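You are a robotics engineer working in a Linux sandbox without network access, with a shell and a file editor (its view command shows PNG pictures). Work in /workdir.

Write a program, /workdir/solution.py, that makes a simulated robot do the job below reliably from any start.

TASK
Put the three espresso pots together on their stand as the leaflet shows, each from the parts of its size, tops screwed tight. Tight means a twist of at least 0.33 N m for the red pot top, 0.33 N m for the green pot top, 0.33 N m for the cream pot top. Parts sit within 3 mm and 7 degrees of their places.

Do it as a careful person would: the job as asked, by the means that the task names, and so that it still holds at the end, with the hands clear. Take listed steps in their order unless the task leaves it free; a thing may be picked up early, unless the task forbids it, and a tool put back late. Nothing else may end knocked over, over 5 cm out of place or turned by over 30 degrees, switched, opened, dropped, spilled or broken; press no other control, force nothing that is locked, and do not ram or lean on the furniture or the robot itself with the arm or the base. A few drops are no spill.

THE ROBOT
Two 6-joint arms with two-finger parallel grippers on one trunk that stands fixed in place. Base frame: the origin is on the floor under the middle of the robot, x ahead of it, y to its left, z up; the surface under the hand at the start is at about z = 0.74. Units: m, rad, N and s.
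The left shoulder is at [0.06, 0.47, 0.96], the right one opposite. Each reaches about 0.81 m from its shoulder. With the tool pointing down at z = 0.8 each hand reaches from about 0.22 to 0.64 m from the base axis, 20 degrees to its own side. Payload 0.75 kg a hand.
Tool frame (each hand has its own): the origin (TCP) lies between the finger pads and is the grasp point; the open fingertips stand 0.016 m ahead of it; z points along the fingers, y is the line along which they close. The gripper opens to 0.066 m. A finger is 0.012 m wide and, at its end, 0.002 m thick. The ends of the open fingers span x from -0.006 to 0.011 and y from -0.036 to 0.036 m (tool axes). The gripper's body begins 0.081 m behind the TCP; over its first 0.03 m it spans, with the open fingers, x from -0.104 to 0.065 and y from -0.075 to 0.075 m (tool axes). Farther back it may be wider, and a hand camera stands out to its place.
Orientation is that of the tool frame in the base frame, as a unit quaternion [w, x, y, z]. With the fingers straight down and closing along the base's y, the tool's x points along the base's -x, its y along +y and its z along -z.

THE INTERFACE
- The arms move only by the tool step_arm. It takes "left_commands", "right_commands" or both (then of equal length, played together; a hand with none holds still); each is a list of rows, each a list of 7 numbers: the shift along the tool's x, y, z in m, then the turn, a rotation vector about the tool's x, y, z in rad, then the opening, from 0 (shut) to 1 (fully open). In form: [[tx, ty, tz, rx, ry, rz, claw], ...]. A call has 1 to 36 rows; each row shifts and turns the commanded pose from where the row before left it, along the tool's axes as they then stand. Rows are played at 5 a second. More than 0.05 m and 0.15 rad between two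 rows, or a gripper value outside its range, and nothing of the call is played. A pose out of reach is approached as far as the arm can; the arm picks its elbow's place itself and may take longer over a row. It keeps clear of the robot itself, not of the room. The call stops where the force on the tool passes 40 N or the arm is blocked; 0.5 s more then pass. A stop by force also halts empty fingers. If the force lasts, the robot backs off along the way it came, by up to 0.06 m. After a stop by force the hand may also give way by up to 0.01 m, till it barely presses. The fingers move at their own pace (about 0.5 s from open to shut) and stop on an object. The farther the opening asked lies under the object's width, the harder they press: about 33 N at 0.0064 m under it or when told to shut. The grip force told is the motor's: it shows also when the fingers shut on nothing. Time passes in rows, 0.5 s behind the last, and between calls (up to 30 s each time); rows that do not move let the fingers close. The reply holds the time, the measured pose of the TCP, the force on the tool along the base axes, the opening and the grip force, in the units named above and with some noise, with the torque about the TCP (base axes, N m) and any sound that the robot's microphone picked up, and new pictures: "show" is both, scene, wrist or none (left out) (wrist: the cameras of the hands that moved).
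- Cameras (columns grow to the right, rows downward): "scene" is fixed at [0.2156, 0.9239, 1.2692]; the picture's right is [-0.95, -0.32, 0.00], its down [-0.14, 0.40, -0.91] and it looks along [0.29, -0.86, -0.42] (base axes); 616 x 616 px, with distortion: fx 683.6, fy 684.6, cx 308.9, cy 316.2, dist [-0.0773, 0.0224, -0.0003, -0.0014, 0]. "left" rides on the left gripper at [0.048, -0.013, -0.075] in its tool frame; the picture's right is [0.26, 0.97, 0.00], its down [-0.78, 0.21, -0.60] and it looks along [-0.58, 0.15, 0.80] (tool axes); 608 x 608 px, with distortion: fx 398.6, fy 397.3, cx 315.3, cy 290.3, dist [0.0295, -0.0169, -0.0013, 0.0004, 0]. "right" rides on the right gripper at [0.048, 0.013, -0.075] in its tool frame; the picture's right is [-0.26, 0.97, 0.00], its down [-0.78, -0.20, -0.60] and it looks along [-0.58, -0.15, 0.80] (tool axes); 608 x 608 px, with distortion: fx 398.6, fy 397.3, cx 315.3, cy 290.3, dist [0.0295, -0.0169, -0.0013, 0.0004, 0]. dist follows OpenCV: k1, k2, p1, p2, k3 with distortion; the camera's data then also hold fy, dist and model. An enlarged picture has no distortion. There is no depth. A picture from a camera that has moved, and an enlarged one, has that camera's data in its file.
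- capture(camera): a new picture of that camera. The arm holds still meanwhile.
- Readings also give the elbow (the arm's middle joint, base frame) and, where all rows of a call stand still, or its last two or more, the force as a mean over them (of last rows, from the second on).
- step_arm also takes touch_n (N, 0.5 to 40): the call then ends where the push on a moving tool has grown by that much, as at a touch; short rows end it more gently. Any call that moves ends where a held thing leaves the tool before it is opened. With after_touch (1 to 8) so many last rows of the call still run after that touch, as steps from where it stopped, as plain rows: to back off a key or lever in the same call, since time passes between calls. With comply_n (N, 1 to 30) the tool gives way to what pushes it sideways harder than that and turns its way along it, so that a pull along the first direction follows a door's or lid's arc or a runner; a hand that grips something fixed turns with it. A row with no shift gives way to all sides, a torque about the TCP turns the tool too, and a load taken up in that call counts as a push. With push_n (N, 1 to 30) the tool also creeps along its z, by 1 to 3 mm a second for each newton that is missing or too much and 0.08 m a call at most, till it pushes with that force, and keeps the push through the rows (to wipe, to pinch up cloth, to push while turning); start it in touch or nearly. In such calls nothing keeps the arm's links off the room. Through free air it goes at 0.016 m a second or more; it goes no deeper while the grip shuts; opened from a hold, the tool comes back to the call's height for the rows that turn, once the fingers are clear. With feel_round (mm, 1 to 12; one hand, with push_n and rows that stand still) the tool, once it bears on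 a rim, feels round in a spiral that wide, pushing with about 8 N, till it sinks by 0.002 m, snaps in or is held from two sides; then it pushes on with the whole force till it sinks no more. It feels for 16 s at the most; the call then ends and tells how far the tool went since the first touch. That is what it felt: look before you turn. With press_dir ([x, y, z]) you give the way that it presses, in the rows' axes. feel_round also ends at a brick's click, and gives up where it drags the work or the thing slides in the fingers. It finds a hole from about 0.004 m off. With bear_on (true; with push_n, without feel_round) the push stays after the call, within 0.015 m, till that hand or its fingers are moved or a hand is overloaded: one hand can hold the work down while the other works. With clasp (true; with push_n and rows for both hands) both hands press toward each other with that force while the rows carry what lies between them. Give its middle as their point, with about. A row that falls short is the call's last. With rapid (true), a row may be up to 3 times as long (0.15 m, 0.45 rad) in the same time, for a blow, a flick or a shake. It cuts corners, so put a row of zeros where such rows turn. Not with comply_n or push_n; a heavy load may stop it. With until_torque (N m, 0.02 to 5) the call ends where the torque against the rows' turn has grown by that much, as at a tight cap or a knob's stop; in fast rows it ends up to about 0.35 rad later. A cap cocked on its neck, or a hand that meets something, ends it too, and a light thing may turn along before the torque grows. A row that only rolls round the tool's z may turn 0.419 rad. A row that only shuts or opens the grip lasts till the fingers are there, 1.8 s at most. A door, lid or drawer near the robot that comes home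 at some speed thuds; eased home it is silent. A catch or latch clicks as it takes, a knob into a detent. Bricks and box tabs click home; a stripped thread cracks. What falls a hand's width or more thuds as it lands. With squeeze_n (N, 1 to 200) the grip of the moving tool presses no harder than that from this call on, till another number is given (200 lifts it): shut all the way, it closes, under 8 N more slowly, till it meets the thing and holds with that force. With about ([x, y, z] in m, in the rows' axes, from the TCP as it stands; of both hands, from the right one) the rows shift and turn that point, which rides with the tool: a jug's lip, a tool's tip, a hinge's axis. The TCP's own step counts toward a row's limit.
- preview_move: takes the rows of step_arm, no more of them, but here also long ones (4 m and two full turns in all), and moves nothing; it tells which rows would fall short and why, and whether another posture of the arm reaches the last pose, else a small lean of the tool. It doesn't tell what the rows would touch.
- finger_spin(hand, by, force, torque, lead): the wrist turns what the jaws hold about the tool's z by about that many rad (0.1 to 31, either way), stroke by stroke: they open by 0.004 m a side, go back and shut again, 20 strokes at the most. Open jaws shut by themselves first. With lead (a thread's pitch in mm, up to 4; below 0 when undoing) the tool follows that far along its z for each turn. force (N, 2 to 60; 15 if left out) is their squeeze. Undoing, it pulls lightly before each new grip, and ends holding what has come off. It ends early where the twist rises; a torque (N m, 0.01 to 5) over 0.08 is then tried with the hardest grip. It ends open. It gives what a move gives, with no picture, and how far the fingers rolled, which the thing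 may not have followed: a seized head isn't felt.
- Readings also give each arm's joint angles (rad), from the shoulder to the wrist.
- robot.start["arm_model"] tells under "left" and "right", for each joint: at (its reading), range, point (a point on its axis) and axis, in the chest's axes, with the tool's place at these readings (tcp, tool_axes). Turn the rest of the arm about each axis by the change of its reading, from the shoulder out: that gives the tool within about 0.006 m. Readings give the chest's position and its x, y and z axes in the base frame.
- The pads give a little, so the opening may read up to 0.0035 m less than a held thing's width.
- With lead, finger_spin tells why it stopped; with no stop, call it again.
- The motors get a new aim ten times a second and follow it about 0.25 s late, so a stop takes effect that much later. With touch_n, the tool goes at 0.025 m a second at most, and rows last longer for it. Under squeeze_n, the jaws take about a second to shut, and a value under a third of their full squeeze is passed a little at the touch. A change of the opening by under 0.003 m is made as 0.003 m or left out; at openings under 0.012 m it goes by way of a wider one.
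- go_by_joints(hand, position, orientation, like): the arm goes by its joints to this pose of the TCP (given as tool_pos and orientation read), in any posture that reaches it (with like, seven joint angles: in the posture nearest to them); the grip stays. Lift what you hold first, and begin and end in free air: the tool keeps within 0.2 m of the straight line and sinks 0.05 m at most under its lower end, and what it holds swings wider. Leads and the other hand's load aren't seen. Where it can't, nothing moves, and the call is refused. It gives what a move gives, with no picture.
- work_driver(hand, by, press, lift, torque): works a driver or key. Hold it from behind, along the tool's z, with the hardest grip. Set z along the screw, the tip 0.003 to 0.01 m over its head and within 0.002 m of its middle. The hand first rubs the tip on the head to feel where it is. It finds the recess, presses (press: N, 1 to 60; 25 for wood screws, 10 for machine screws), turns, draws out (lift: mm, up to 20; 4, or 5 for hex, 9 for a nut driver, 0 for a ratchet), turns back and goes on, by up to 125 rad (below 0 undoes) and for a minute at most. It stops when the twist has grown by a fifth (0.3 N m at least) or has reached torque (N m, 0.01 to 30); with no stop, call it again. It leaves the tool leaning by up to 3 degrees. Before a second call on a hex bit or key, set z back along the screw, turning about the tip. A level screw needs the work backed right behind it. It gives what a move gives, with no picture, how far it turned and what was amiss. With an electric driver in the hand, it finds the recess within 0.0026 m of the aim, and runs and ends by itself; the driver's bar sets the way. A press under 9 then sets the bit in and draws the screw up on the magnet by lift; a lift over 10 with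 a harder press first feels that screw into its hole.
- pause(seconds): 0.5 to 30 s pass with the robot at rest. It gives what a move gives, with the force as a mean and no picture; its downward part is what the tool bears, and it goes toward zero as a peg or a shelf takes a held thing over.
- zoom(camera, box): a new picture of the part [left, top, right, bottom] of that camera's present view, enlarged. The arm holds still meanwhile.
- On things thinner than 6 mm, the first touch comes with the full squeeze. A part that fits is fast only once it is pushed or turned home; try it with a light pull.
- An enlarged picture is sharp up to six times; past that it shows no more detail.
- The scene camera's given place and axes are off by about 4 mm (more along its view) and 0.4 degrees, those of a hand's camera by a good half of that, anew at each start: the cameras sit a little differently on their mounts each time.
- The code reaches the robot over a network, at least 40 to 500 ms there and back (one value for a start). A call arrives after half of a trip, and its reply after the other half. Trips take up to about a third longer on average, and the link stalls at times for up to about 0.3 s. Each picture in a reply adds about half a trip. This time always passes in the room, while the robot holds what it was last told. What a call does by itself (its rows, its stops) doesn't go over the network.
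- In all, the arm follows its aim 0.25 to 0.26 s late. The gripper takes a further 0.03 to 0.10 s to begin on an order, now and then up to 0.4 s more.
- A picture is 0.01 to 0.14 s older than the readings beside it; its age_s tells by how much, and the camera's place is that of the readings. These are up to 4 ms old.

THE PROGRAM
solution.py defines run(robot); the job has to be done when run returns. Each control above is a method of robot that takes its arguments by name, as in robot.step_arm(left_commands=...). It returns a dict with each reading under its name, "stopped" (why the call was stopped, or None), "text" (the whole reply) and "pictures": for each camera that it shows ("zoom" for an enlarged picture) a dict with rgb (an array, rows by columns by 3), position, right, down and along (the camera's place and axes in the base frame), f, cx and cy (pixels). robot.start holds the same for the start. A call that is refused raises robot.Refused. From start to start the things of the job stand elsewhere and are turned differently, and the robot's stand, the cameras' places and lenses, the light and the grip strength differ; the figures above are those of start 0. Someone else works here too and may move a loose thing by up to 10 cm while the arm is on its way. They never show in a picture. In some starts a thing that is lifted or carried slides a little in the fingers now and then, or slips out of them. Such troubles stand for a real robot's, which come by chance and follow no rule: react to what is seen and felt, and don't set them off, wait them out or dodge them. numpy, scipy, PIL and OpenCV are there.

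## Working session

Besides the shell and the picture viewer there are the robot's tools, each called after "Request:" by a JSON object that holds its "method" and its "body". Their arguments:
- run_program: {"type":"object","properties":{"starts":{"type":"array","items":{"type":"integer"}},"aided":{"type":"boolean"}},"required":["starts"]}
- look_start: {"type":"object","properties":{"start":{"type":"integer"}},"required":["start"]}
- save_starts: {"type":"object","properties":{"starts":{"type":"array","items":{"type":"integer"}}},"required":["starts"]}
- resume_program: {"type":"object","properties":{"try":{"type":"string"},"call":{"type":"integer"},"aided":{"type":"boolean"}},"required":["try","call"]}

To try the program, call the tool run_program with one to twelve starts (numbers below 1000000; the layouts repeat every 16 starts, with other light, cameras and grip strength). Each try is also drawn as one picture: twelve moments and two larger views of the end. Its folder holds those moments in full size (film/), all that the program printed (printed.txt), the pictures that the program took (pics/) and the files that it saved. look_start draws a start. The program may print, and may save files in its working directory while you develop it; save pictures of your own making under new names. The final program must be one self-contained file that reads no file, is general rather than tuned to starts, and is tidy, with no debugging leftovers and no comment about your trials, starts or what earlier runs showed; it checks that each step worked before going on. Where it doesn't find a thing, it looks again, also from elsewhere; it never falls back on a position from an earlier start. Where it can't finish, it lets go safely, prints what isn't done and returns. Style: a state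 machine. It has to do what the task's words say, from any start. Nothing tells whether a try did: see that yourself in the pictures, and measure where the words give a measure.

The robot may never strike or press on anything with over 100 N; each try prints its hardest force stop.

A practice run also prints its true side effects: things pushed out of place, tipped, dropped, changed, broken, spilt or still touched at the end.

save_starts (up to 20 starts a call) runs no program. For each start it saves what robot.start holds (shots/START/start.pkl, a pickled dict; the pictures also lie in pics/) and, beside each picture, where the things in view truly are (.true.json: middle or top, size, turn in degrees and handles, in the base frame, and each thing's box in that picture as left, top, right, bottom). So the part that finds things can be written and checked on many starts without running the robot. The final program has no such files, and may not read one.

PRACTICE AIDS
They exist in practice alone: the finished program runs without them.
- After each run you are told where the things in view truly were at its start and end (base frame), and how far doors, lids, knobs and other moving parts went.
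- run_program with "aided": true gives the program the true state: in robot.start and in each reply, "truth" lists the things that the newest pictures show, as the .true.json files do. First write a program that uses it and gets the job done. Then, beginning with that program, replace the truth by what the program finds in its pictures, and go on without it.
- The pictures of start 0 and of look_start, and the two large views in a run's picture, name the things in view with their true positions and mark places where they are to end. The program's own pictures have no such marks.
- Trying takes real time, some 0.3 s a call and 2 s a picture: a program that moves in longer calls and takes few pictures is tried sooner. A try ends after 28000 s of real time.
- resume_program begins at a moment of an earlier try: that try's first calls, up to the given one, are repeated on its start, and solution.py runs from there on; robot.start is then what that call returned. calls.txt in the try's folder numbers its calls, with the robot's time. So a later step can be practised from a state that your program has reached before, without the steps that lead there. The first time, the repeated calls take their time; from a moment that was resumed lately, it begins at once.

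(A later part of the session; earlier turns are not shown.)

View /workdir/v/a.png

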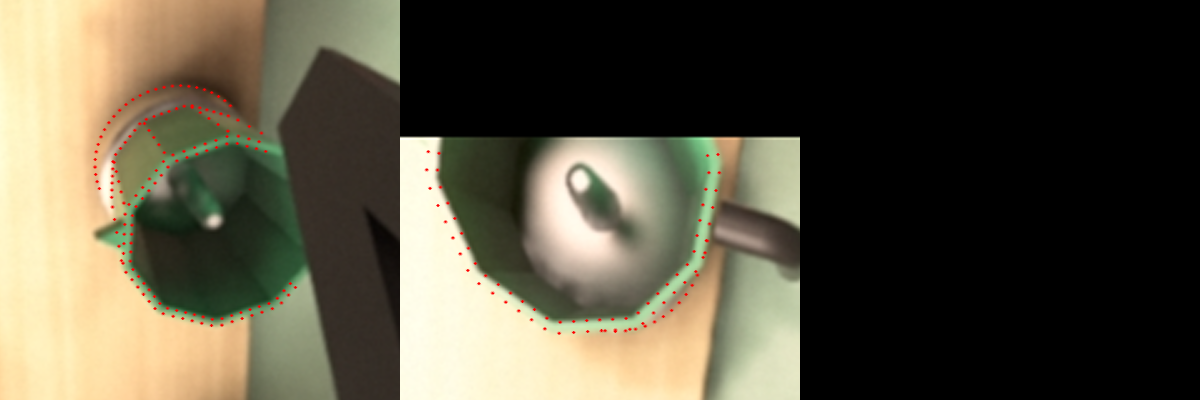

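```bash
cd /workdir; wc src/*; cat src/10_base.py src/20_arm.py
```

```text
   88   320  2273 src/10_base.py
  248  1533 12516 src/20_arm.py
  184  1191  9446 src/30_vision.py
  143   999  7189 src/40_shapes.py
  238  1841 12546 src/42_parts.py
  279  2088 15995 src/45_search.py
  107   597  5193 src/50_hand.py
  176  1374 10765 src/60_plan.py
  417  2369 21100 src/70_job.py
 1880 12312 97023 total
import itertools
from collections import namedtuple

import cv2
import numpy as np
from scipy import fft, special
from scipy.spatial.transform import Rotation

MM = 0.001
DEG = np.pi / 180
X, Y, Z = 0, 1, 2
TABLE = 0.74
BOARD = TABLE + 8 * MM


class Trouble(Exception):
    """A step did not have the outcome that it should have."""


# ---------------------------------------------------------------- geometry

def turn(axis, angle):
    """Pose (4 x 4) turned about a coordinate axis; an array of angles gives an array of poses."""
    angle = np.asarray(angle, float)
    pose = np.zeros(angle.shape + (4, 4)) + np.eye(4)
    i, j = (axis + 1) % 3, (axis + 2) % 3
    pose[..., i, i] = pose[..., j, j] = np.cos(angle)
    pose[..., j, i] = np.sin(angle)
    pose[..., i, j] = -np.sin(angle)
    return pose


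def shift(x=0.0, y=0.0, z=0.0):
    pose = np.eye(4)
    pose[:3, 3] = x, y, z
    return pose


def nudged(pose, step):
    """The pose shifted by step[:3] and turned about its own origin by step[3:], in the outer axes."""
    result = pose.copy()
    result[:3, 3] += step[:3]
    result[:3, :3] = cv2.Rodrigues(np.array(step[3:6], float))[0] @ pose[:3, :3]
    return result


def between(first, second):
    """The step that nudges the first pose into the second."""
    twist = Rotation.from_matrix(second[:3, :3] @ first[:3, :3].T).as_rotvec()
    return np.r_[second[:3, 3] - first[:3, 3], twist]


def inverse(pose):
    return np.linalg.inv(pose)


def apply(pose, points):
    return np.asarray(points) @ np.swapaxes(pose[..., :3, :3], -1, -2) + (
        pose[..., None, :3, 3] if pose.ndim > 2 else pose[:3, 3])


def length(vectors):
    return np.linalg.norm(vectors, axis=-1)


def unit(vectors):
    return vectors / (length(vectors)[..., None] + 1e-12)


def wrapped(angle, period=2 * np.pi):
    return (angle + period / 2) % period - period / 2


def tilt_of(pose):
    return np.arccos(np.clip(pose[2, 2], -1, 1))


def lying(pose):
    return tilt_of(pose) > 45 * DEG


def yaw_of(pose):
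    return np.arctan2(pose[1, 0] - pose[0, 1], pose[0, 0] + pose[1, 1])


def tool_down(heading, lean=0.0):
    """Tool pose with the fingers down, leant toward the heading and closing across it."""
    return turn(Z, heading) @ turn(Y, np.pi - lean)


# ---------------------------------------------------------------- the arms

UPPER_ARM, FOREARM, HAND, ELBOW_BEND = 0.3059, 0.3001, 0.1998, 0.196
FULL_OPENING = 66 * MM
REAL_JOINTS = [0, 1, 3, 4, 5, 6]
JOINT_RANGE = np.array([[-3.0, -1.7, 0.5, -2.95, 0.17, -3.0], [3.0, 1.205, 3.0, 2.95, 2.14, 3.0]])
LAG = np.array([[-2, 0, -7, -1, -5, -2], [2, 6, 1, 1, -1, 2]]) * 1e-3
SHOULDER_LAG_PER_LEVER = np.array([-0.09, -0.025])
STIFFNESS = np.array([170, 275, 280, 75, 75, 14.0])
STEP_DOUBT = np.array([1.2, 1.5, 2.5, 2, 2.5, 3]) * 1e-3
REVERSAL_DOUBT = np.array([1.6, 9, 4, 2.2, 3.2, 3.5]) * 1e-3


class Arm:
    """Kinematics of one arm, and moves that allow for the sag and friction of its soft joints.

    Joint vectors are as the motors read them. Poses are true ones: they include the joint
    offsets, the flex and the base's misplacement that the calibration has found.
    """

    def __init__(self, robot, side):
        self.robot, self.side = robot, side
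        self.mirror = -1 if side == "left" else 1
        self.signs = np.array([self.mirror, 1, 1, self.mirror, 1, self.mirror])
        start = robot.start
        self.shoulder = np.add(start["arm_model"][side]["point"][1], start["chest position"])
        self.offsets, self.flex, self.base = np.zeros(6), np.zeros(6), np.eye(4)
        self.trim = np.zeros(6)
        self.rising = np.ones(6, bool)
        self.claw = 1.0
        self.read(start)
        self.aim = self.q.copy()
        tool = self.frames(self.q)[5]
        self.mount = inverse(tool) @ camera_pose(start["pictures"][side])

    def frames(self, q):
        """The frame of each joint; the last is the tool's."""
        q = np.asarray(q)
        waist = shift(*self.shoulder) @ turn(Z, q[..., 0])
        upper = waist @ turn(Y, q[..., 1] + ELBOW_BEND)
        fore = upper @ shift(z=UPPER_ARM) @ turn(Y, q[..., 2] - ELBOW_BEND)
        roll = fore @ shift(z=FOREARM) @ turn(Z, q[..., 3])
        wrist = roll @ turn(Y, q[..., 4])
        return waist, upper, fore, roll, wrist, wrist @ shift(z=HAND) @ turn(Z, q[..., 5])

    def jacobian(self, q, point=(0, 0, 0)):
        """Motion of a point of the tool, and the tool's turn, per radian of each joint."""
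        frames = self.frames(q)
        tip = (frames[5] @ shift(*point))[..., :3, 3]
        axes = np.stack([f[..., :3, k] for f, k in zip(frames, (Z, Y, Y, Z, Y, Z))], -2)
        levers = tip[..., None, :] - np.stack([f[..., :3, 3] for f in frames], -2)
        return np.swapaxes(np.concatenate([np.cross(axes, levers), axes], -1), -1, -2)

    def levers(self, q):
        return -self.jacobian(q)[..., 2, :]

    def pose(self, q=None):
        q = self.q if q is None else q
        return self.base @ self.frames(q + self.offsets + self.flex * self.levers(q))[5]

    def solve(self, pose):
        """Joint angles of an ideal arm for a tool pose; NaN where it is out of reach."""
        wrist = pose[..., :3, 3] - HAND * pose[..., :3, 2] - self.shoulder
        waist = np.arctan2(wrist[..., 1], wrist[..., 0])
        out, up = np.hypot(wrist[..., 0], wrist[..., 1]), wrist[..., 2]
        cosine = (out ** 2 + up ** 2 - UPPER_ARM ** 2 - FOREARM ** 2) / (2 * UPPER_ARM * FOREARM)
        bend = np.arccos(np.where(np.abs(cosine) < 1, cosine, np.nan))
        upper = np.arctan2(out, up) - np.arctan2(FOREARM * np.sin(bend), UPPER_ARM + FOREARM * np.cos(bend))
        m = turn(Y, -upper - bend) @ turn(Z, -waist) @ pose
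        return np.stack([waist, upper - ELBOW_BEND, bend + ELBOW_BEND,
                         np.arctan2(m[..., 1, 2], m[..., 0, 2]), np.arccos(np.clip(m[..., 2, 2], -1, 1)),
                         np.arctan2(m[..., 2, 1], -m[..., 2, 0])], -1)

    def joints(self, pose):
        """The readings at which the tool truly has this pose."""
        q = self.solve(inverse(self.base) @ pose) - self.offsets
        return q - self.flex * self.levers(q)

    def margin(self, q):
        """How far joint vectors stay within the usable range; negative if they do not."""
        return np.nan_to_num(np.minimum(q - JOINT_RANGE[0], JOINT_RANGE[1] - q).min(-1), nan=-1.0)

    def read(self, reply):
        """Takes in the readings of a reply; the finely given TCP refines the coarse joint angles."""
        q = np.array(reply[self.side + "_joint angles"])[REAL_JOINTS] * self.signs
        slope = self.jacobian(q)[:3]
        miss = reply[self.side + "_tool_pos"] - self.frames(q)[5][:3, 3]
        self.q = q + slope.T @ np.linalg.solve(slope @ slope.T + 0.03 * np.eye(3), miss)
        self.opening = reply[self.side + "_opening"]
        self.reply = reply
        return reply

    def lag(self, q, rising):
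        """How far the command has to lead the joints while each of them rises or falls."""
        lag = np.where(rising, LAG[1], LAG[0])
        lag[1] += SHOULDER_LAG_PER_LEVER[int(rising[1])] * self.levers(q)[1]
        return lag

    def at_ease(self):
        """The command that keeps the arm where it is without a push."""
        return self.q + (self.lag(self.q, np.ones(6, bool)) + self.lag(self.q, np.zeros(6, bool))) / 2

    def rows(self, aims, claw):
        """Rows for step_arm that take the commanded pose through these joint vectors."""
        rows = []
        poses = self.frames(np.vstack([self.aim, aims]))[5]
        for last, pose in zip(poses, poses[1:]):
            step = between(last, pose)
            count = int(max(length(step[:3]) / 0.049, length(step[3:]) / 0.148)) + 1
            for k in range(count):
                axes = nudged(last, step * k / count)[:3, :3]
                rows.append([*(step[:3] @ axes / count), *(step[3:] @ axes / count), claw])
        self.aim = np.array(aims[-1])
        return np.array(rows).tolist()

    def send(self, aims, **options):
        rows = self.rows(aims, self.claw)
        for first in range(0, len(rows), 36):
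            command = {self.side + "_commands": rows[first:first + 36]}
            reply = self.read(self.robot.step_arm(**command, **options))
            if reply["stopped"]:
                self.aim, self.trim, self.rising[1] = self.q.copy(), np.zeros(6), True
                raise Trouble(f"the {self.side} arm was stopped: {reply['stopped']}")
        return reply

    def synchronise(self):
        """Makes the commanded pose known again by sending the arm to where it already is."""
        self.aim = self.at_ease()
        pose = self.frames(self.aim)[5]
        x, y, z, w = Rotation.from_matrix(pose[:3, :3]).as_quat()
        self.read(self.robot.go_by_joints(hand=self.side, position=pose[:3, 3].tolist(), orientation=[w, x, y, z],
                                          like=self.reply[self.side + "_joint angles"]))

    def paced(self, path, speed):
        """One joint vector a row along the path, with a gentle start and end."""
        poses = self.frames(path)[5]
        turned = length(np.diff(poses[:, :3, :3], axis=0).reshape(-1, 9)) / np.sqrt(2)
        cost = np.max([length(np.diff(poses[:, :3, 3], axis=0)) / 0.04, turned / 0.125,
                       np.abs(np.diff(path, axis=0)).max(1) / 0.2], axis=0) / speed
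        cost = np.r_[0, np.cumsum(cost + 1e-9)]
        count = int(np.ceil(cost[-1] + 1.4))
        steps = np.minimum(np.minimum(np.arange(count), np.arange(count)[::-1]) + 1.0, 2.5)
        moments = np.cumsum(steps) / steps.sum() * cost[-1]
        return np.stack([np.interp(moments, cost, column) for column in path.T], 1)

    def order(self, q, point=(0, 0, 0), push=0):
        """The command that holds the arm at q while a point of the tool pushes down with so many newtons."""
        return q + self.lag(q, self.rising) + self.trim - push * self.jacobian(q, point)[Z] / STIFFNESS

    def follow(self, path, speed=1.0, rest=0, point=(0, 0, 0), push=0):
        """Moves along a path of joint vectors. After a rest in free air, the lag that is left trims the next move."""
        if self.margin(path[1:]).min() < -0.04:
            raise Trouble(f"a pose is out of the {self.side} arm's reach")
        points = self.paced(path, speed)
        aims = []
        for step, q in zip(np.diff(np.vstack([path[0], points]), axis=0), points):
            self.rising = np.where(np.abs(step) > 3e-4, step > 0, self.rising)
            self.trim = self.trim * np.exp(-np.abs(step).max() / 0.2)
            aims.append(self.order(q, point, push))
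        self.send(aims + aims[-1:] * rest)
        if rest and not push:
            self.learn_trim()

    def press(self, q, point, pushes, opening):
        """Stays at q, sets the fingers, and pushes down with each force in turn."""
        self.open_to(opening)
        self.send([self.order(q, point, push) for push in pushes])

    def learn_trim(self):
        self.trim = np.clip(self.aim - self.q - self.lag(self.q, self.rising), -0.025, 0.025)

    def straight(self, *poses):
        """Joint path along straight lines from the present pose through the poses."""
        corners = [self.pose(), *poses]
        return self.joints(np.array([corners[0]] + [
            nudged(a, between(a, b) * share) for a, b in zip(corners, corners[1:]) for share in np.linspace(0.1, 1, 10)]))

    def glide(self, *poses, **options):
        self.follow(self.straight(*poses), **options)

    def withdraw(self, step, speed=0.4):
        """Shifts the tool by a step, or as much of it as the arm can."""
        path = self.straight(shift(*step) @ self.pose())
        able = np.cumprod(self.margin(path[1:]) > -0.04).sum()
        if able:
            self.follow(path[:able + 1], speed)

    def miss(self, pose, point):
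        """The step that takes a point of the tool to where this pose has it."""
        return between(self.pose() @ shift(*point), pose @ shift(*point))

    def inch(self, step, point, scale):
        """A small step of a point of the tool, by the joints that are the least likely to stick or jump."""
        slope, wanted = self.jacobian(self.q, point) / scale[:, None], step / scale
        best, least = np.zeros(6), np.inf
        for chosen in map(np.array, itertools.product((False, True), repeat=6)):
            if chosen.any():
                change = np.zeros(6)
                change[chosen] = np.linalg.lstsq(slope[:, chosen], wanted, rcond=None)[0]
                doubt = np.where((change > 0) == self.rising, STEP_DOUBT, REVERSAL_DOUBT) + 0.1 * np.abs(change)
                cost = np.sum((wanted - slope @ change) ** 2) + 0.5 * np.sum((doubt * length(slope.T))[chosen] ** 2)
                if cost < least:
                    best, least = change, cost
        rising = np.where(best != 0, best > 0, self.rising)
        aim = self.aim + best + self.lag(self.q, rising) - self.lag(self.q, self.rising)
        self.rising = rising
        self.send([aim])

    def settle(self, pose, point=(0, 0, 0), across=0.4 * MM, along=0.7 * MM, tries=8):
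        """Inches through free air until a point of the tool is where this pose has it."""
        scale = np.array([across, across, along, 0.025, 0.025, 0.05])
        for left in range(tries, -1, -1):
            miss = self.miss(pose, point)
            close = max(length(miss[:2]) / across, *np.abs(miss / scale)[2:]) < 1
            if close or not left:
                self.learn_trim()
                return close
            self.inch(miss, point, scale)

    def sink(self, pose, point, stride=3 * MM):
        """Lowers a point of the tool straight toward its place until it is there or held up, and ends its push."""
        scale = np.array([0.4 * MM, 0.4 * MM, 1 * MM, 0.03, 0.03, 0.06])
        owed = 0.0
        while True:
            miss = self.miss(pose, point)
            if miss[Z] > -0.5 * MM or owed > (6.5 if miss[Z] < -2 * MM else 2.5) * MM:
                break
            step = min(stride, 1 * MM - miss[Z])
            self.inch(np.r_[miss[:2], -step, miss[3:]], point, scale)
            owed = max(0.0, 0.9 * owed + step - (self.miss(pose, point)[Z] - miss[Z]))
        if owed > 1.5 * MM:
            self.send([self.at_ease()])

    def open_to(self, opening):
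        """Sets the opening that the fingers take with the next move."""
        self.claw = float(np.clip(opening / FULL_OPENING, 0, 1))

    def grip(self, opening, rest=0, **options):
        self.open_to(opening)
        return self.send([self.aim] * (1 + rest), **options)


def camera_pose(picture):
    pose = shift(*picture["position"])
    pose[:3, :3] = Rotation.from_matrix(np.array([picture[k] for k in ("right", "down", "along")]).T).as_matrix()
    return pose
```

```bash
cd /workdir; cat src/70_job.py
```

```text
# ---------------------------------------------------------------- the job

def sighting_pose(hand, target, distance, heading, lean, twist=np.eye(4)):
    """A tool pose that faces a target, leant no more than it needs to be; None if there is none."""
    for more in np.arange(0, 1.15, 0.05):
        pose = hand.facing(target, distance, tool_down(heading, lean + more) @ twist)
        pose[Z, 3] = max(pose[Z, 3], TABLE + 0.13)
        if hand.margin(hand.joints(pose)) > 0.1:
            return pose
    return None


def way_out(pose):
    """The way nearest to straight up along which open fingers leave what is between them."""
    return unit(np.array([0, 0, 1.0]) - pose[Z, Y] * pose[:3, Y])


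class Job:
    """The state machine. Each state is a method that does one step, checks it, and names the next state."""

    PATIENCE = 8
    SIGHTINGS = [(0.33, 0, 0, 0), (0.25, 0.1, -1, 0), (0.22, 0.4, -2.2, 0), (0.22, 0.35, 0, 0.3), (0.22, 0.8, 0, 0),
                 (0.22, 0.35, 0, -0.3), (0.25, 0.1, 1, 0), (0.22, 0.4, 2.2, 0)]
    SURVEY = np.array([(0.32, 0.08), (0.32, 0.3), (0.32, 0.54), (0.48, 0.44), (0.48, 0.18), (0.62, 0.08), (0.62, 0.32),
                       (0.62, 0.56), (0.76, 0.44), (0.76, 0.2)])
    CORNERS = np.array([(0.255, -0.72), (0.86, 0.66)])
    THREAD_PITCH, THREAD_DEPTH, TIGHT = 2.5 * MM, 5 * MM, 0.33

    def __init__(self, robot):
        self.robot, self.room = robot, Room()
        self.hands = [Hand(robot, side) for side in ("left", "right")]
        self.steps = [self.room.parts[kind, size] for kind in STEPS for size in range(3)]
        self.state, self.setbacks = "calibrate", 0
        self.hand, self.part, self.way = self.hands[0], None, None
        self.looks, self.origin, self.span, self.inside = 0, None, 0.0, False

    def step(self):
        try:
            self.state = getattr(self, self.state)()
        except (Trouble, self.robot.Refused) as trouble:
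            print(f"In state {self.state}: {trouble}")
            (self.part or self).setbacks += 1
            self.state = {"recover": "finish", "finish": None}.get(self.state, "recover")

    # ------------------------------------------------------------ helpers

    def park(self, hand):
        if not hand.parked:
            hand.open_to(FULL_OPENING)
            hand.follow(self.room.path(hand, shift(0.3, -0.47 * hand.mirror, 1.03) @ tool_down(0)))
            hand.parked = True

    def travel(self, hand, pose):
        """Takes a hand through free air to a pose, with the other one out of its way."""
        self.park(self.hands[hand is self.hands[0]])
        self.hand, hand.parked = hand, False
        hand.follow(self.room.path(hand, pose), speed=0.65 if hand.load else 1, rest=1)

    def overlook(self, places, distance, aside=0.0):
        """Views from above of some places on the table, each by the hand on that side."""
        views = []
        for place in sorted(places, key=lambda place: (place[Y] < 0) != (self.hand.side == "right")):
            hand, target = self.hands[int(place[Y] < 0)], np.r_[place[:2], TABLE]
            pose = sighting_pose(hand, target, distance, 0.6 * hand.heading_to(target) + aside * hand.mirror, -0.25)
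            if pose is not None:
                hand.open_to(FULL_OPENING)
                self.travel(hand, pose)
                views.append(hand.look())
        return views

    def search(self, views, low, high):
        """Looks in the views for all parts that have no pose."""
        for view in views:
            view.cover([apply(self.room.leaflet, Leaflet.CORNERS)])
        wanted = [part for part in self.room.parts.values() if part.pose is None and (part in self.steps or not self.part)]
        area = Area(np.maximum(low, self.CORNERS[0]), np.minimum(high, self.CORNERS[1]))
        Search(views, area).find(wanted, self.room.known())

    def look_at(self, part):
        return self.hand.look(apply(part.pose, [0, 0, part.shape.height * 0.6]), part.shape.radius + 28 * MM)

    def examine(self, part, view):
        """Measures a loose part anew. False if it isn't there."""
        fit = examined(part, view, near(self.room.known(part), part.pose, 70 * MM))
        found = fit.support > part.LEAST - 0.05 and part.lowest(fit.pose) > TABLE - 7 * MM
        if found:
            part.pose = part.oriented(fit.pose, [view])
        return found

    def hiders(self, thing):
        return near(self.room.known(thing), thing.pose, 0.2)

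    def measure_seat(self):
        """Measures what takes the part anew, and with it the rest of that pot."""
        seat, pot = self.room.seat_of(self.part), self.room.pot(self.part.size)
        view = self.look_at(seat)
        for reach in (4 * MM, 12 * MM):
            fit = seat_fit(seat, view, self.hiders(seat), reach)
            if fit.support > 0.35:
                move = fit.pose @ inverse(seat.pose)
                for thing in {seat, *pot}:
                    thing.pose = move @ thing.pose
                return
        raise Trouble(f"the place of the {self.part.name} is not seen")

    def measure_load(self, least=0.0):
        """Measures how the part lies in the fingers; a change under the least is left out."""
        hand, part = self.hand, self.part
        part.pose = hand.pose() @ hand.load_pose
        fit = held_fit(part, self.look_at(part), hand.pose())
        if fit.support < 0.25:
            raise Trouble(f"the {part.name} is not seen in the fingers")
        if length(apply(fit.pose, part.points()) - apply(part.pose, part.points())).mean() > least:
            part.pose, hand.load_pose = fit.pose, inverse(hand.pose()) @ fit.pose

    def delivery(self):
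        """The tool pose that has the held part at its place."""
        place = self.way.place
        if self.way.final:
            place = self.room.place_of(self.part)
            place = place @ turn(Z, self.part.SPINS[np.abs(wrapped(self.part.SPINS + yaw_of(place) - yaw_of(self.way.place))).argmin()])
        return place @ inverse(self.hand.load_pose)

    def reach(self, pose, point, height):
        """Brings the open fingers down round something from a height."""
        hand, above = self.hand, shift(*height * way_out(pose)) @ pose
        hand.glide(above, speed=0.4)
        hand.settle(above, point, across=1 * MM, along=2.5 * MM, tries=5)
        hand.glide(pose, speed=0.15)
        hand.settle(pose, point, across=1 * MM, along=0.8 * MM, tries=5)

    def shut(self, squeeze):
        """Shuts the fingers; a part that shifts between them as they close may stop the call."""
        try:
            self.hand.grip(0, squeeze_n=squeeze)
        except Trouble:
            self.hand.grip(0)

    def let_go(self):
        """Frees the fingers from what they are round or in, and lifts them off it."""
        hand = self.hand
        hand.load = None
        hand.grip(max(self.span - 19 * MM, 14 * MM) if self.inside else max(hand.opening + 9 * MM, 13 * MM))
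        hand.withdraw(30 * MM * way_out(hand.pose()), speed=0.3)
        self.inside = False

    def holds(self):
        return self.hand.opening > max(1.5 * MM, 0.5 * self.part.width)

    # ------------------------------------------------------------ getting to know the room

    def calibrate(self):
        """Finds the stand, and learns from sightings of it how the arms and cameras truly sit."""
        for hand in self.hands:
            hand.synchronise()
            self.park(hand)
            hand.find_mount(self.robot.capture(camera=hand.side)["pictures"][hand.side])
        middle, picture = np.array([0.5, 0, TABLE]), self.robot.capture(camera="scene")["pictures"]["scene"]
        fit = find_stand(View(picture, camera_pose(picture)), middle)
        fit = fit or next(filter(None, (find_stand(view, middle) for view in self.overlook([(0.5, 0.1), (0.5, -0.1)], 0.42))), None)
        if fit is None:
            raise Trouble("the stand is not seen")
        calibration = Calibration(self.hands, shift(*fit.pose[:2, 3], TABLE) @ turn(Z, yaw_of(fit.pose)))
        for hand, (distance, lean, roll, side) in itertools.product(self.hands, self.SIGHTINGS):
            target = calibration.stand[:3, 3]
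            pose = sighting_pose(hand, target, distance, hand.heading_to(target), lean, turn(X, side) @ turn(Z, roll))
            if pose is not None:
                self.travel(hand, pose)
                view = hand.look()
                start = slid(Stand(), calibration.stand, [view], 0.03 if hand.sightings else 0.06)[0]
                fit = Fit(Stand(), start, [0.02] * 3 + [0.06] * 3, [view], np.array([10, 7, 5, 3, 2, 1.5]) * MM)
                if fit.support > 0.45:
                    calibration.add(view, fit)
                    calibration.solve()
        if min(len(hand.sightings) for hand in self.hands) < 4:
            raise Trouble("the stand was not seen from enough sides")
        self.room.set_stand(calibration.stand)
        return "survey"

    def survey(self):
        """Looks over the whole table for the leaflet and the loose parts; again from elsewhere if one is missing."""
        room, views = self.room, []
        for part in self.steps:
            part.pose = part.pose if part.placed else None
        for offset, distance, aside in (((0, 0), 0.42, 0), ((0.03, 0.05), 0.36, 0.7)):
            views += self.overlook([*(self.SURVEY + offset), *((self.SURVEY + offset) * [1, -1])], distance, aside)
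            room.leaflet = find_leaflet(views, room.stand) if room.leaflet is None else room.leaflet
            if room.leaflet is not None:
                self.search(views, *self.CORNERS)
                if all(part.pose is not None for part in self.steps):
                    break
        if room.leaflet is None:
            raise Trouble("the leaflet is not seen")
        for size in range(3):
            cup, basket = room.parts[Cup, size], room.parts[Basket, size]
            if cup.pose is None and basket.pose is not None and not basket.placed and not lying(basket.pose):
                cup.pose = shift(*basket.pose[:2, 3], BOARD) if basket.pose[Z, 3] > TABLE + 5 * MM else None
        room.bare = bare_spots(views)
        return "choose"

    def locate(self):
        """Looks for a part round the place where it was last, and then everywhere."""
        place, self.part.pose = self.part.pose[:2, 3], None
        self.part.setbacks += 1
        views = self.overlook(place + np.array([(-0.06, 0), (0.03, 0.07), (0.03, -0.07)]), 0.33)
        if views:
            self.search(views, place - 0.2, place + 0.2)
        return "choose"

    # ------------------------------------------------------------ moving a part

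    def choose(self):
        """Takes the leaflet's next step, for the pots that have not been given up."""
        lost = {part.size for part in self.steps if part.setbacks > self.PATIENCE}
        due = [part for part in self.steps if part.size not in lost and not (part.placed and part.tight)]
        if not due:
            return "finish"
        self.part, self.looks = due[0], 0
        if self.part.pose is None:
            self.part.setbacks += self.PATIENCE // 2
            return "survey"
        if self.part.placed:
            return "enter"
        self.way = self.room.route(self.hands, self.part)
        if self.way.cost == np.inf:
            print(f"No hand can take the {self.part.name} where it is seen.")
            return "locate"
        return "approach"

    def approach(self):
        """Measures the part from close by, with the hand turned as it will take it."""
        part, hand = self.part, self.way.hand
        hand.open_to(part.width + 14 * MM)
        pose = part.pose @ self.way.grasp
        self.travel(hand, self.room.vantage(hand, shift(*part.over() * way_out(pose)) @ pose, part))
        if not self.examine(part, self.look_at(part)):
            print(f"The {part.name} is not where it was.")
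            return "locate"
        part.pose, self.looks = part.levelled(part.pose), self.looks + 1
        self.way = self.room.route(self.hands if self.looks < 3 else [hand], part)
        if self.way.cost == np.inf:
            raise Trouble(f"no hand can take the {part.name}")
        turned = length(between(hand.pose(), part.pose @ self.way.grasp)[3:])
        return "approach" if self.looks < 4 and (self.way.hand is not hand or turned > 0.4) else "take"

    def take(self):
        """Grips the part, checks its width, and lifts it."""
        part, hand = self.part, self.hand
        self.reach(part.pose @ self.way.grasp, Fingers.TIP, part.over())
        self.shut(part.SQUEEZE)
        if not self.holds() or abs(hand.opening - part.width) > 3.5 * MM:
            raise Trouble(f"the fingers did not close on the {part.name} as they should")
        pads = Fingers.TIP - [0, 0, part.bite]
        hand.load, hand.load_pose, self.origin = part, inverse(hand.pose()) @ part.pose, part.pose
        hand.load_pose[Y, 3] -= apply(hand.load_pose @ self.way.grasp, pads)[Y]
        lifts = np.array([shift(z=height * MM) for height in (20, 35, 50, 65, 80)])
        gaps = self.room.clearance(apply(lifts @ hand.pose(), hand.points()), [part])
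        hand.withdraw(lifts[np.argmax(gaps >= min(8 * MM, gaps.max())), :3, 3], speed=0.3)
        return "carry"

    def carry(self):
        """Brings the part over its place, and measures both from there."""
        part, hand, room = self.part, self.hand, self.room
        pose = shift(z=part.hover()) @ self.delivery()
        seat = room.seat_of(part)
        others = [other for other in room.pot(part.size) if other is not seat]
        self.travel(hand, room.vantage(hand, pose, seat, others) if self.way.final else shift(z=20 * MM) @ pose)
        if not self.holds():
            raise Trouble(f"the {part.name} has slipped out")
        self.measure_load()
        if self.way.final:
            self.measure_seat()
        return "lower"

    def lower(self):
        """Lines the part up over its place, lowers it as far as the fingers allow, and lets go."""
        part, hand = self.part, self.hand
        entry, stop = (part.ENTRY * MM, part.STOP * MM) if self.way.final else (4 * MM, -1 * MM)
        hand.glide(*(shift(z=height) @ self.delivery() for height in (part.hover(), entry + 3 * MM)), speed=0.3, rest=1)
        self.measure_load(1 * MM)
        pose, point = self.delivery(), hand.load_pose[:3, 3]
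        hand.settle(shift(z=entry) @ pose, point, across=0.45 * MM, along=(2 if stop < entry else 1.3) * MM, tries=10)
        if stop < entry:
            hand.sink(shift(z=stop) @ pose, point)
        part.pose = pose @ hand.load_pose
        self.let_go()
        return "verify" if self.way.final else "choose"

    def verify(self):
        """Checks that the part sits in its place."""
        part, hand, room = self.part, self.hand, self.room
        place = room.place_of(part)
        part.pose = shift(*place[:3, 3]) @ turn(Z, yaw_of(part.pose))
        self.travel(hand, room.vantage(hand, shift(z=-15 * MM) @ hand.pose(), part, room.pot(part.size)))
        view = self.look_at(part)
        fit = placed_fit(part, view, self.hiders(part))
        if fit.support > part.LEAST - 0.05:
            part.pose = part.oriented(fit.pose, [view])
        elif not self.examine(part, view):
            print(f"The {part.name} is not in its place.")
            return "locate"
        miss = part.pose[:3, 3] - place[:3, 3]
        twisted = len(part.SPINS) < len(SPINS) and abs(wrapped(yaw_of(part.pose) - yaw_of(place), np.pi / 5)) > 6 * DEG
        if length(miss[:2]) < 3 * MM and miss[Z] < 2 * MM and tilt_of(part.pose) < 2.7 * DEG and not twisted:
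            part.pose, part.placed = shift(z=-miss[Z]) @ part.levelled(part.pose), True
            return "choose"
        print(f"The {part.name} does not sit well.")
        part.setbacks += 1
        fits = room.parts[Boiler, part.size].width + length(miss[:2]) + 2 * MM < FULL_OPENING
        flat = isinstance(part, (Gasket, Disc)) and length(miss) < 8 * MM
        return "centre" if flat and fits and part.setbacks % 3 and part.setbacks <= self.PATIENCE else "choose"

    def centre(self):
        """Nudges a gasket or disc home, along its slope, by a light pinch of the boiler's neck."""
        hand, part, boiler = self.hand, self.part, self.room.parts[Boiler, self.part.size]
        miss = (part.pose - boiler.pose)[:2, 3]
        pose = self.room.pinch(hand, boiler, unit(part.pose[:2, Z] if tilt_of(part.pose) > 2 * DEG else miss))
        hand.open_to(FULL_OPENING)
        self.travel(hand, shift(z=35 * MM) @ pose)
        self.reach(shift(*miss / 2) @ pose, Fingers.TIP, 18 * MM)
        self.shut(6)
        self.let_go()
        return "verify"

    # ------------------------------------------------------------ screwing a top

    def enter(self):
        """Puts the fingers into the top, and spreads them to feel its width."""
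        top = self.part
        self.way = self.room.strokes(self.hands, top)
        if self.way.cost == np.inf:
            raise Trouble(f"no hand can turn the {top.name}")
        hand, hub = self.way.hand, top.hub(self.way.lean)
        hand.open_to(max(top.span - 20 * MM, 15 * MM))
        self.travel(hand, self.room.vantage(hand, shift(z=25 * MM) @ top.spread(self.way, 1), top))
        if not self.examine(top, self.look_at(top)):
            top.placed = False
            return "locate"
        top.pose = top.levelled(top.pose)
        self.inside, self.span = True, top.span
        self.reach(top.spread(self.way, 1), hub, 25 * MM)
        hand.grip(top.span + 8 * MM, rest=2, squeeze_n=200)
        self.span = hand.opening - 1 * MM
        return "stroke"

    def stroke(self):
        """Turns the top by one stroke while pressing the pot onto the stand, and feels the twist."""
        top, hand, way = self.part, self.hand, self.way
        hub, arc = top.hub(way.lean), hand.joints(top.spread(way, np.linspace(1, -1, 9)))
        hard = np.cumprod(top.rises()[::-1] > 0.12).sum()
        push = min(22 + 3 * hard, 31) if hard or top.turned > 10 else 14
        hand.press(arc[0], hub, (0, 0, 4, 8), self.span - 2 * MM)
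        hand.press(arc[0], hub, (12, push), self.span + 4 * MM)
        hand.follow(arc, speed=0.6, rest=1, point=hub, push=push)
        top.twists.append(hand.reply[hand.side + "_wrist_torque"][Z])
        hand.press(arc[-1], hub, (8, 0), self.span - 2 * MM)
        hand.grip(max(self.span - 19 * MM, 14 * MM), rest=1)
        if top.turned * self.THREAD_PITCH / (2 * np.pi) < self.THREAD_DEPTH:
            top.pose = shift(z=-way.half * self.THREAD_PITCH / np.pi) @ top.pose
        top.turned += 2 * way.half
        if (top.rises()[-3:] > self.TIGHT + 0.03).sum() >= 2 or hard > 6 + top.setbacks or top.turned > 22 + 6 * top.setbacks:
            return "leave"
        hand.follow(np.vstack([hand.q, arc[::-1]]), rest=1)
        hand.settle(top.spread(way, 1), hub, across=1 * MM, along=2 * MM, tries=2)
        return "stroke"

    def leave(self):
        """Takes the fingers out, and checks that the top has gone down its thread and is tight."""
        top, hand = self.part, self.hand
        self.let_go()
        self.travel(hand, self.room.vantage(hand, shift(z=-15 * MM) @ hand.pose(), top))
        if not self.examine(top, self.look_at(top)):
            raise Trouble(f"the {top.name} is not seen")
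        depth = self.room.place_of(top)[Z, 3] - top.pose[Z, 3]
        top.pose, top.tight = top.levelled(top.pose), depth > 2.5 * MM and top.rises()[-4:].max() > self.TIGHT
        if not top.tight:
            print(f"The {top.name} is not tight yet.")
            top.setbacks += 3
        return "choose"

    # ------------------------------------------------------------ setbacks, and the end

    def recover(self):
        """Frees the hand after a setback, keeping hold of a part if it still can go on with it."""
        hand, part = self.hand, self.part
        hand.read(self.robot.pause(seconds=1))
        hand.synchronise()
        if hand.load and self.holds():
            hand.withdraw([0, 0, 20 * MM])
            if part.setbacks > self.PATIENCE:
                self.way = self.way._replace(place=self.origin, final=False)
            if part.setbacks <= self.PATIENCE + 2:
                return "carry"
        if hand.load and not self.holds():
            part.pose, hand.load = hand.pose() @ hand.load_pose, None
            hand.withdraw([0, 0, 30 * MM])
            return "locate"
        if part is None:
            return "finish" if self.setbacks > 2 else "calibrate" if self.room.stand is None else "survey"
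        self.let_go()
        return "choose"

    def finish(self):
        """Takes the hands clear, and tells what is not done."""
        for part in self.steps:
            if not (part.placed and part.tight):
                print(f"Not done: the {part.name} is not {'tight' if part.placed else 'in its place'}.")
        for hand in sorted(self.hands, key=lambda hand: hand is not self.hand):
            self.park(hand)


def run(robot):
    job = Job(robot)
    while job.state:
        job.step()
```

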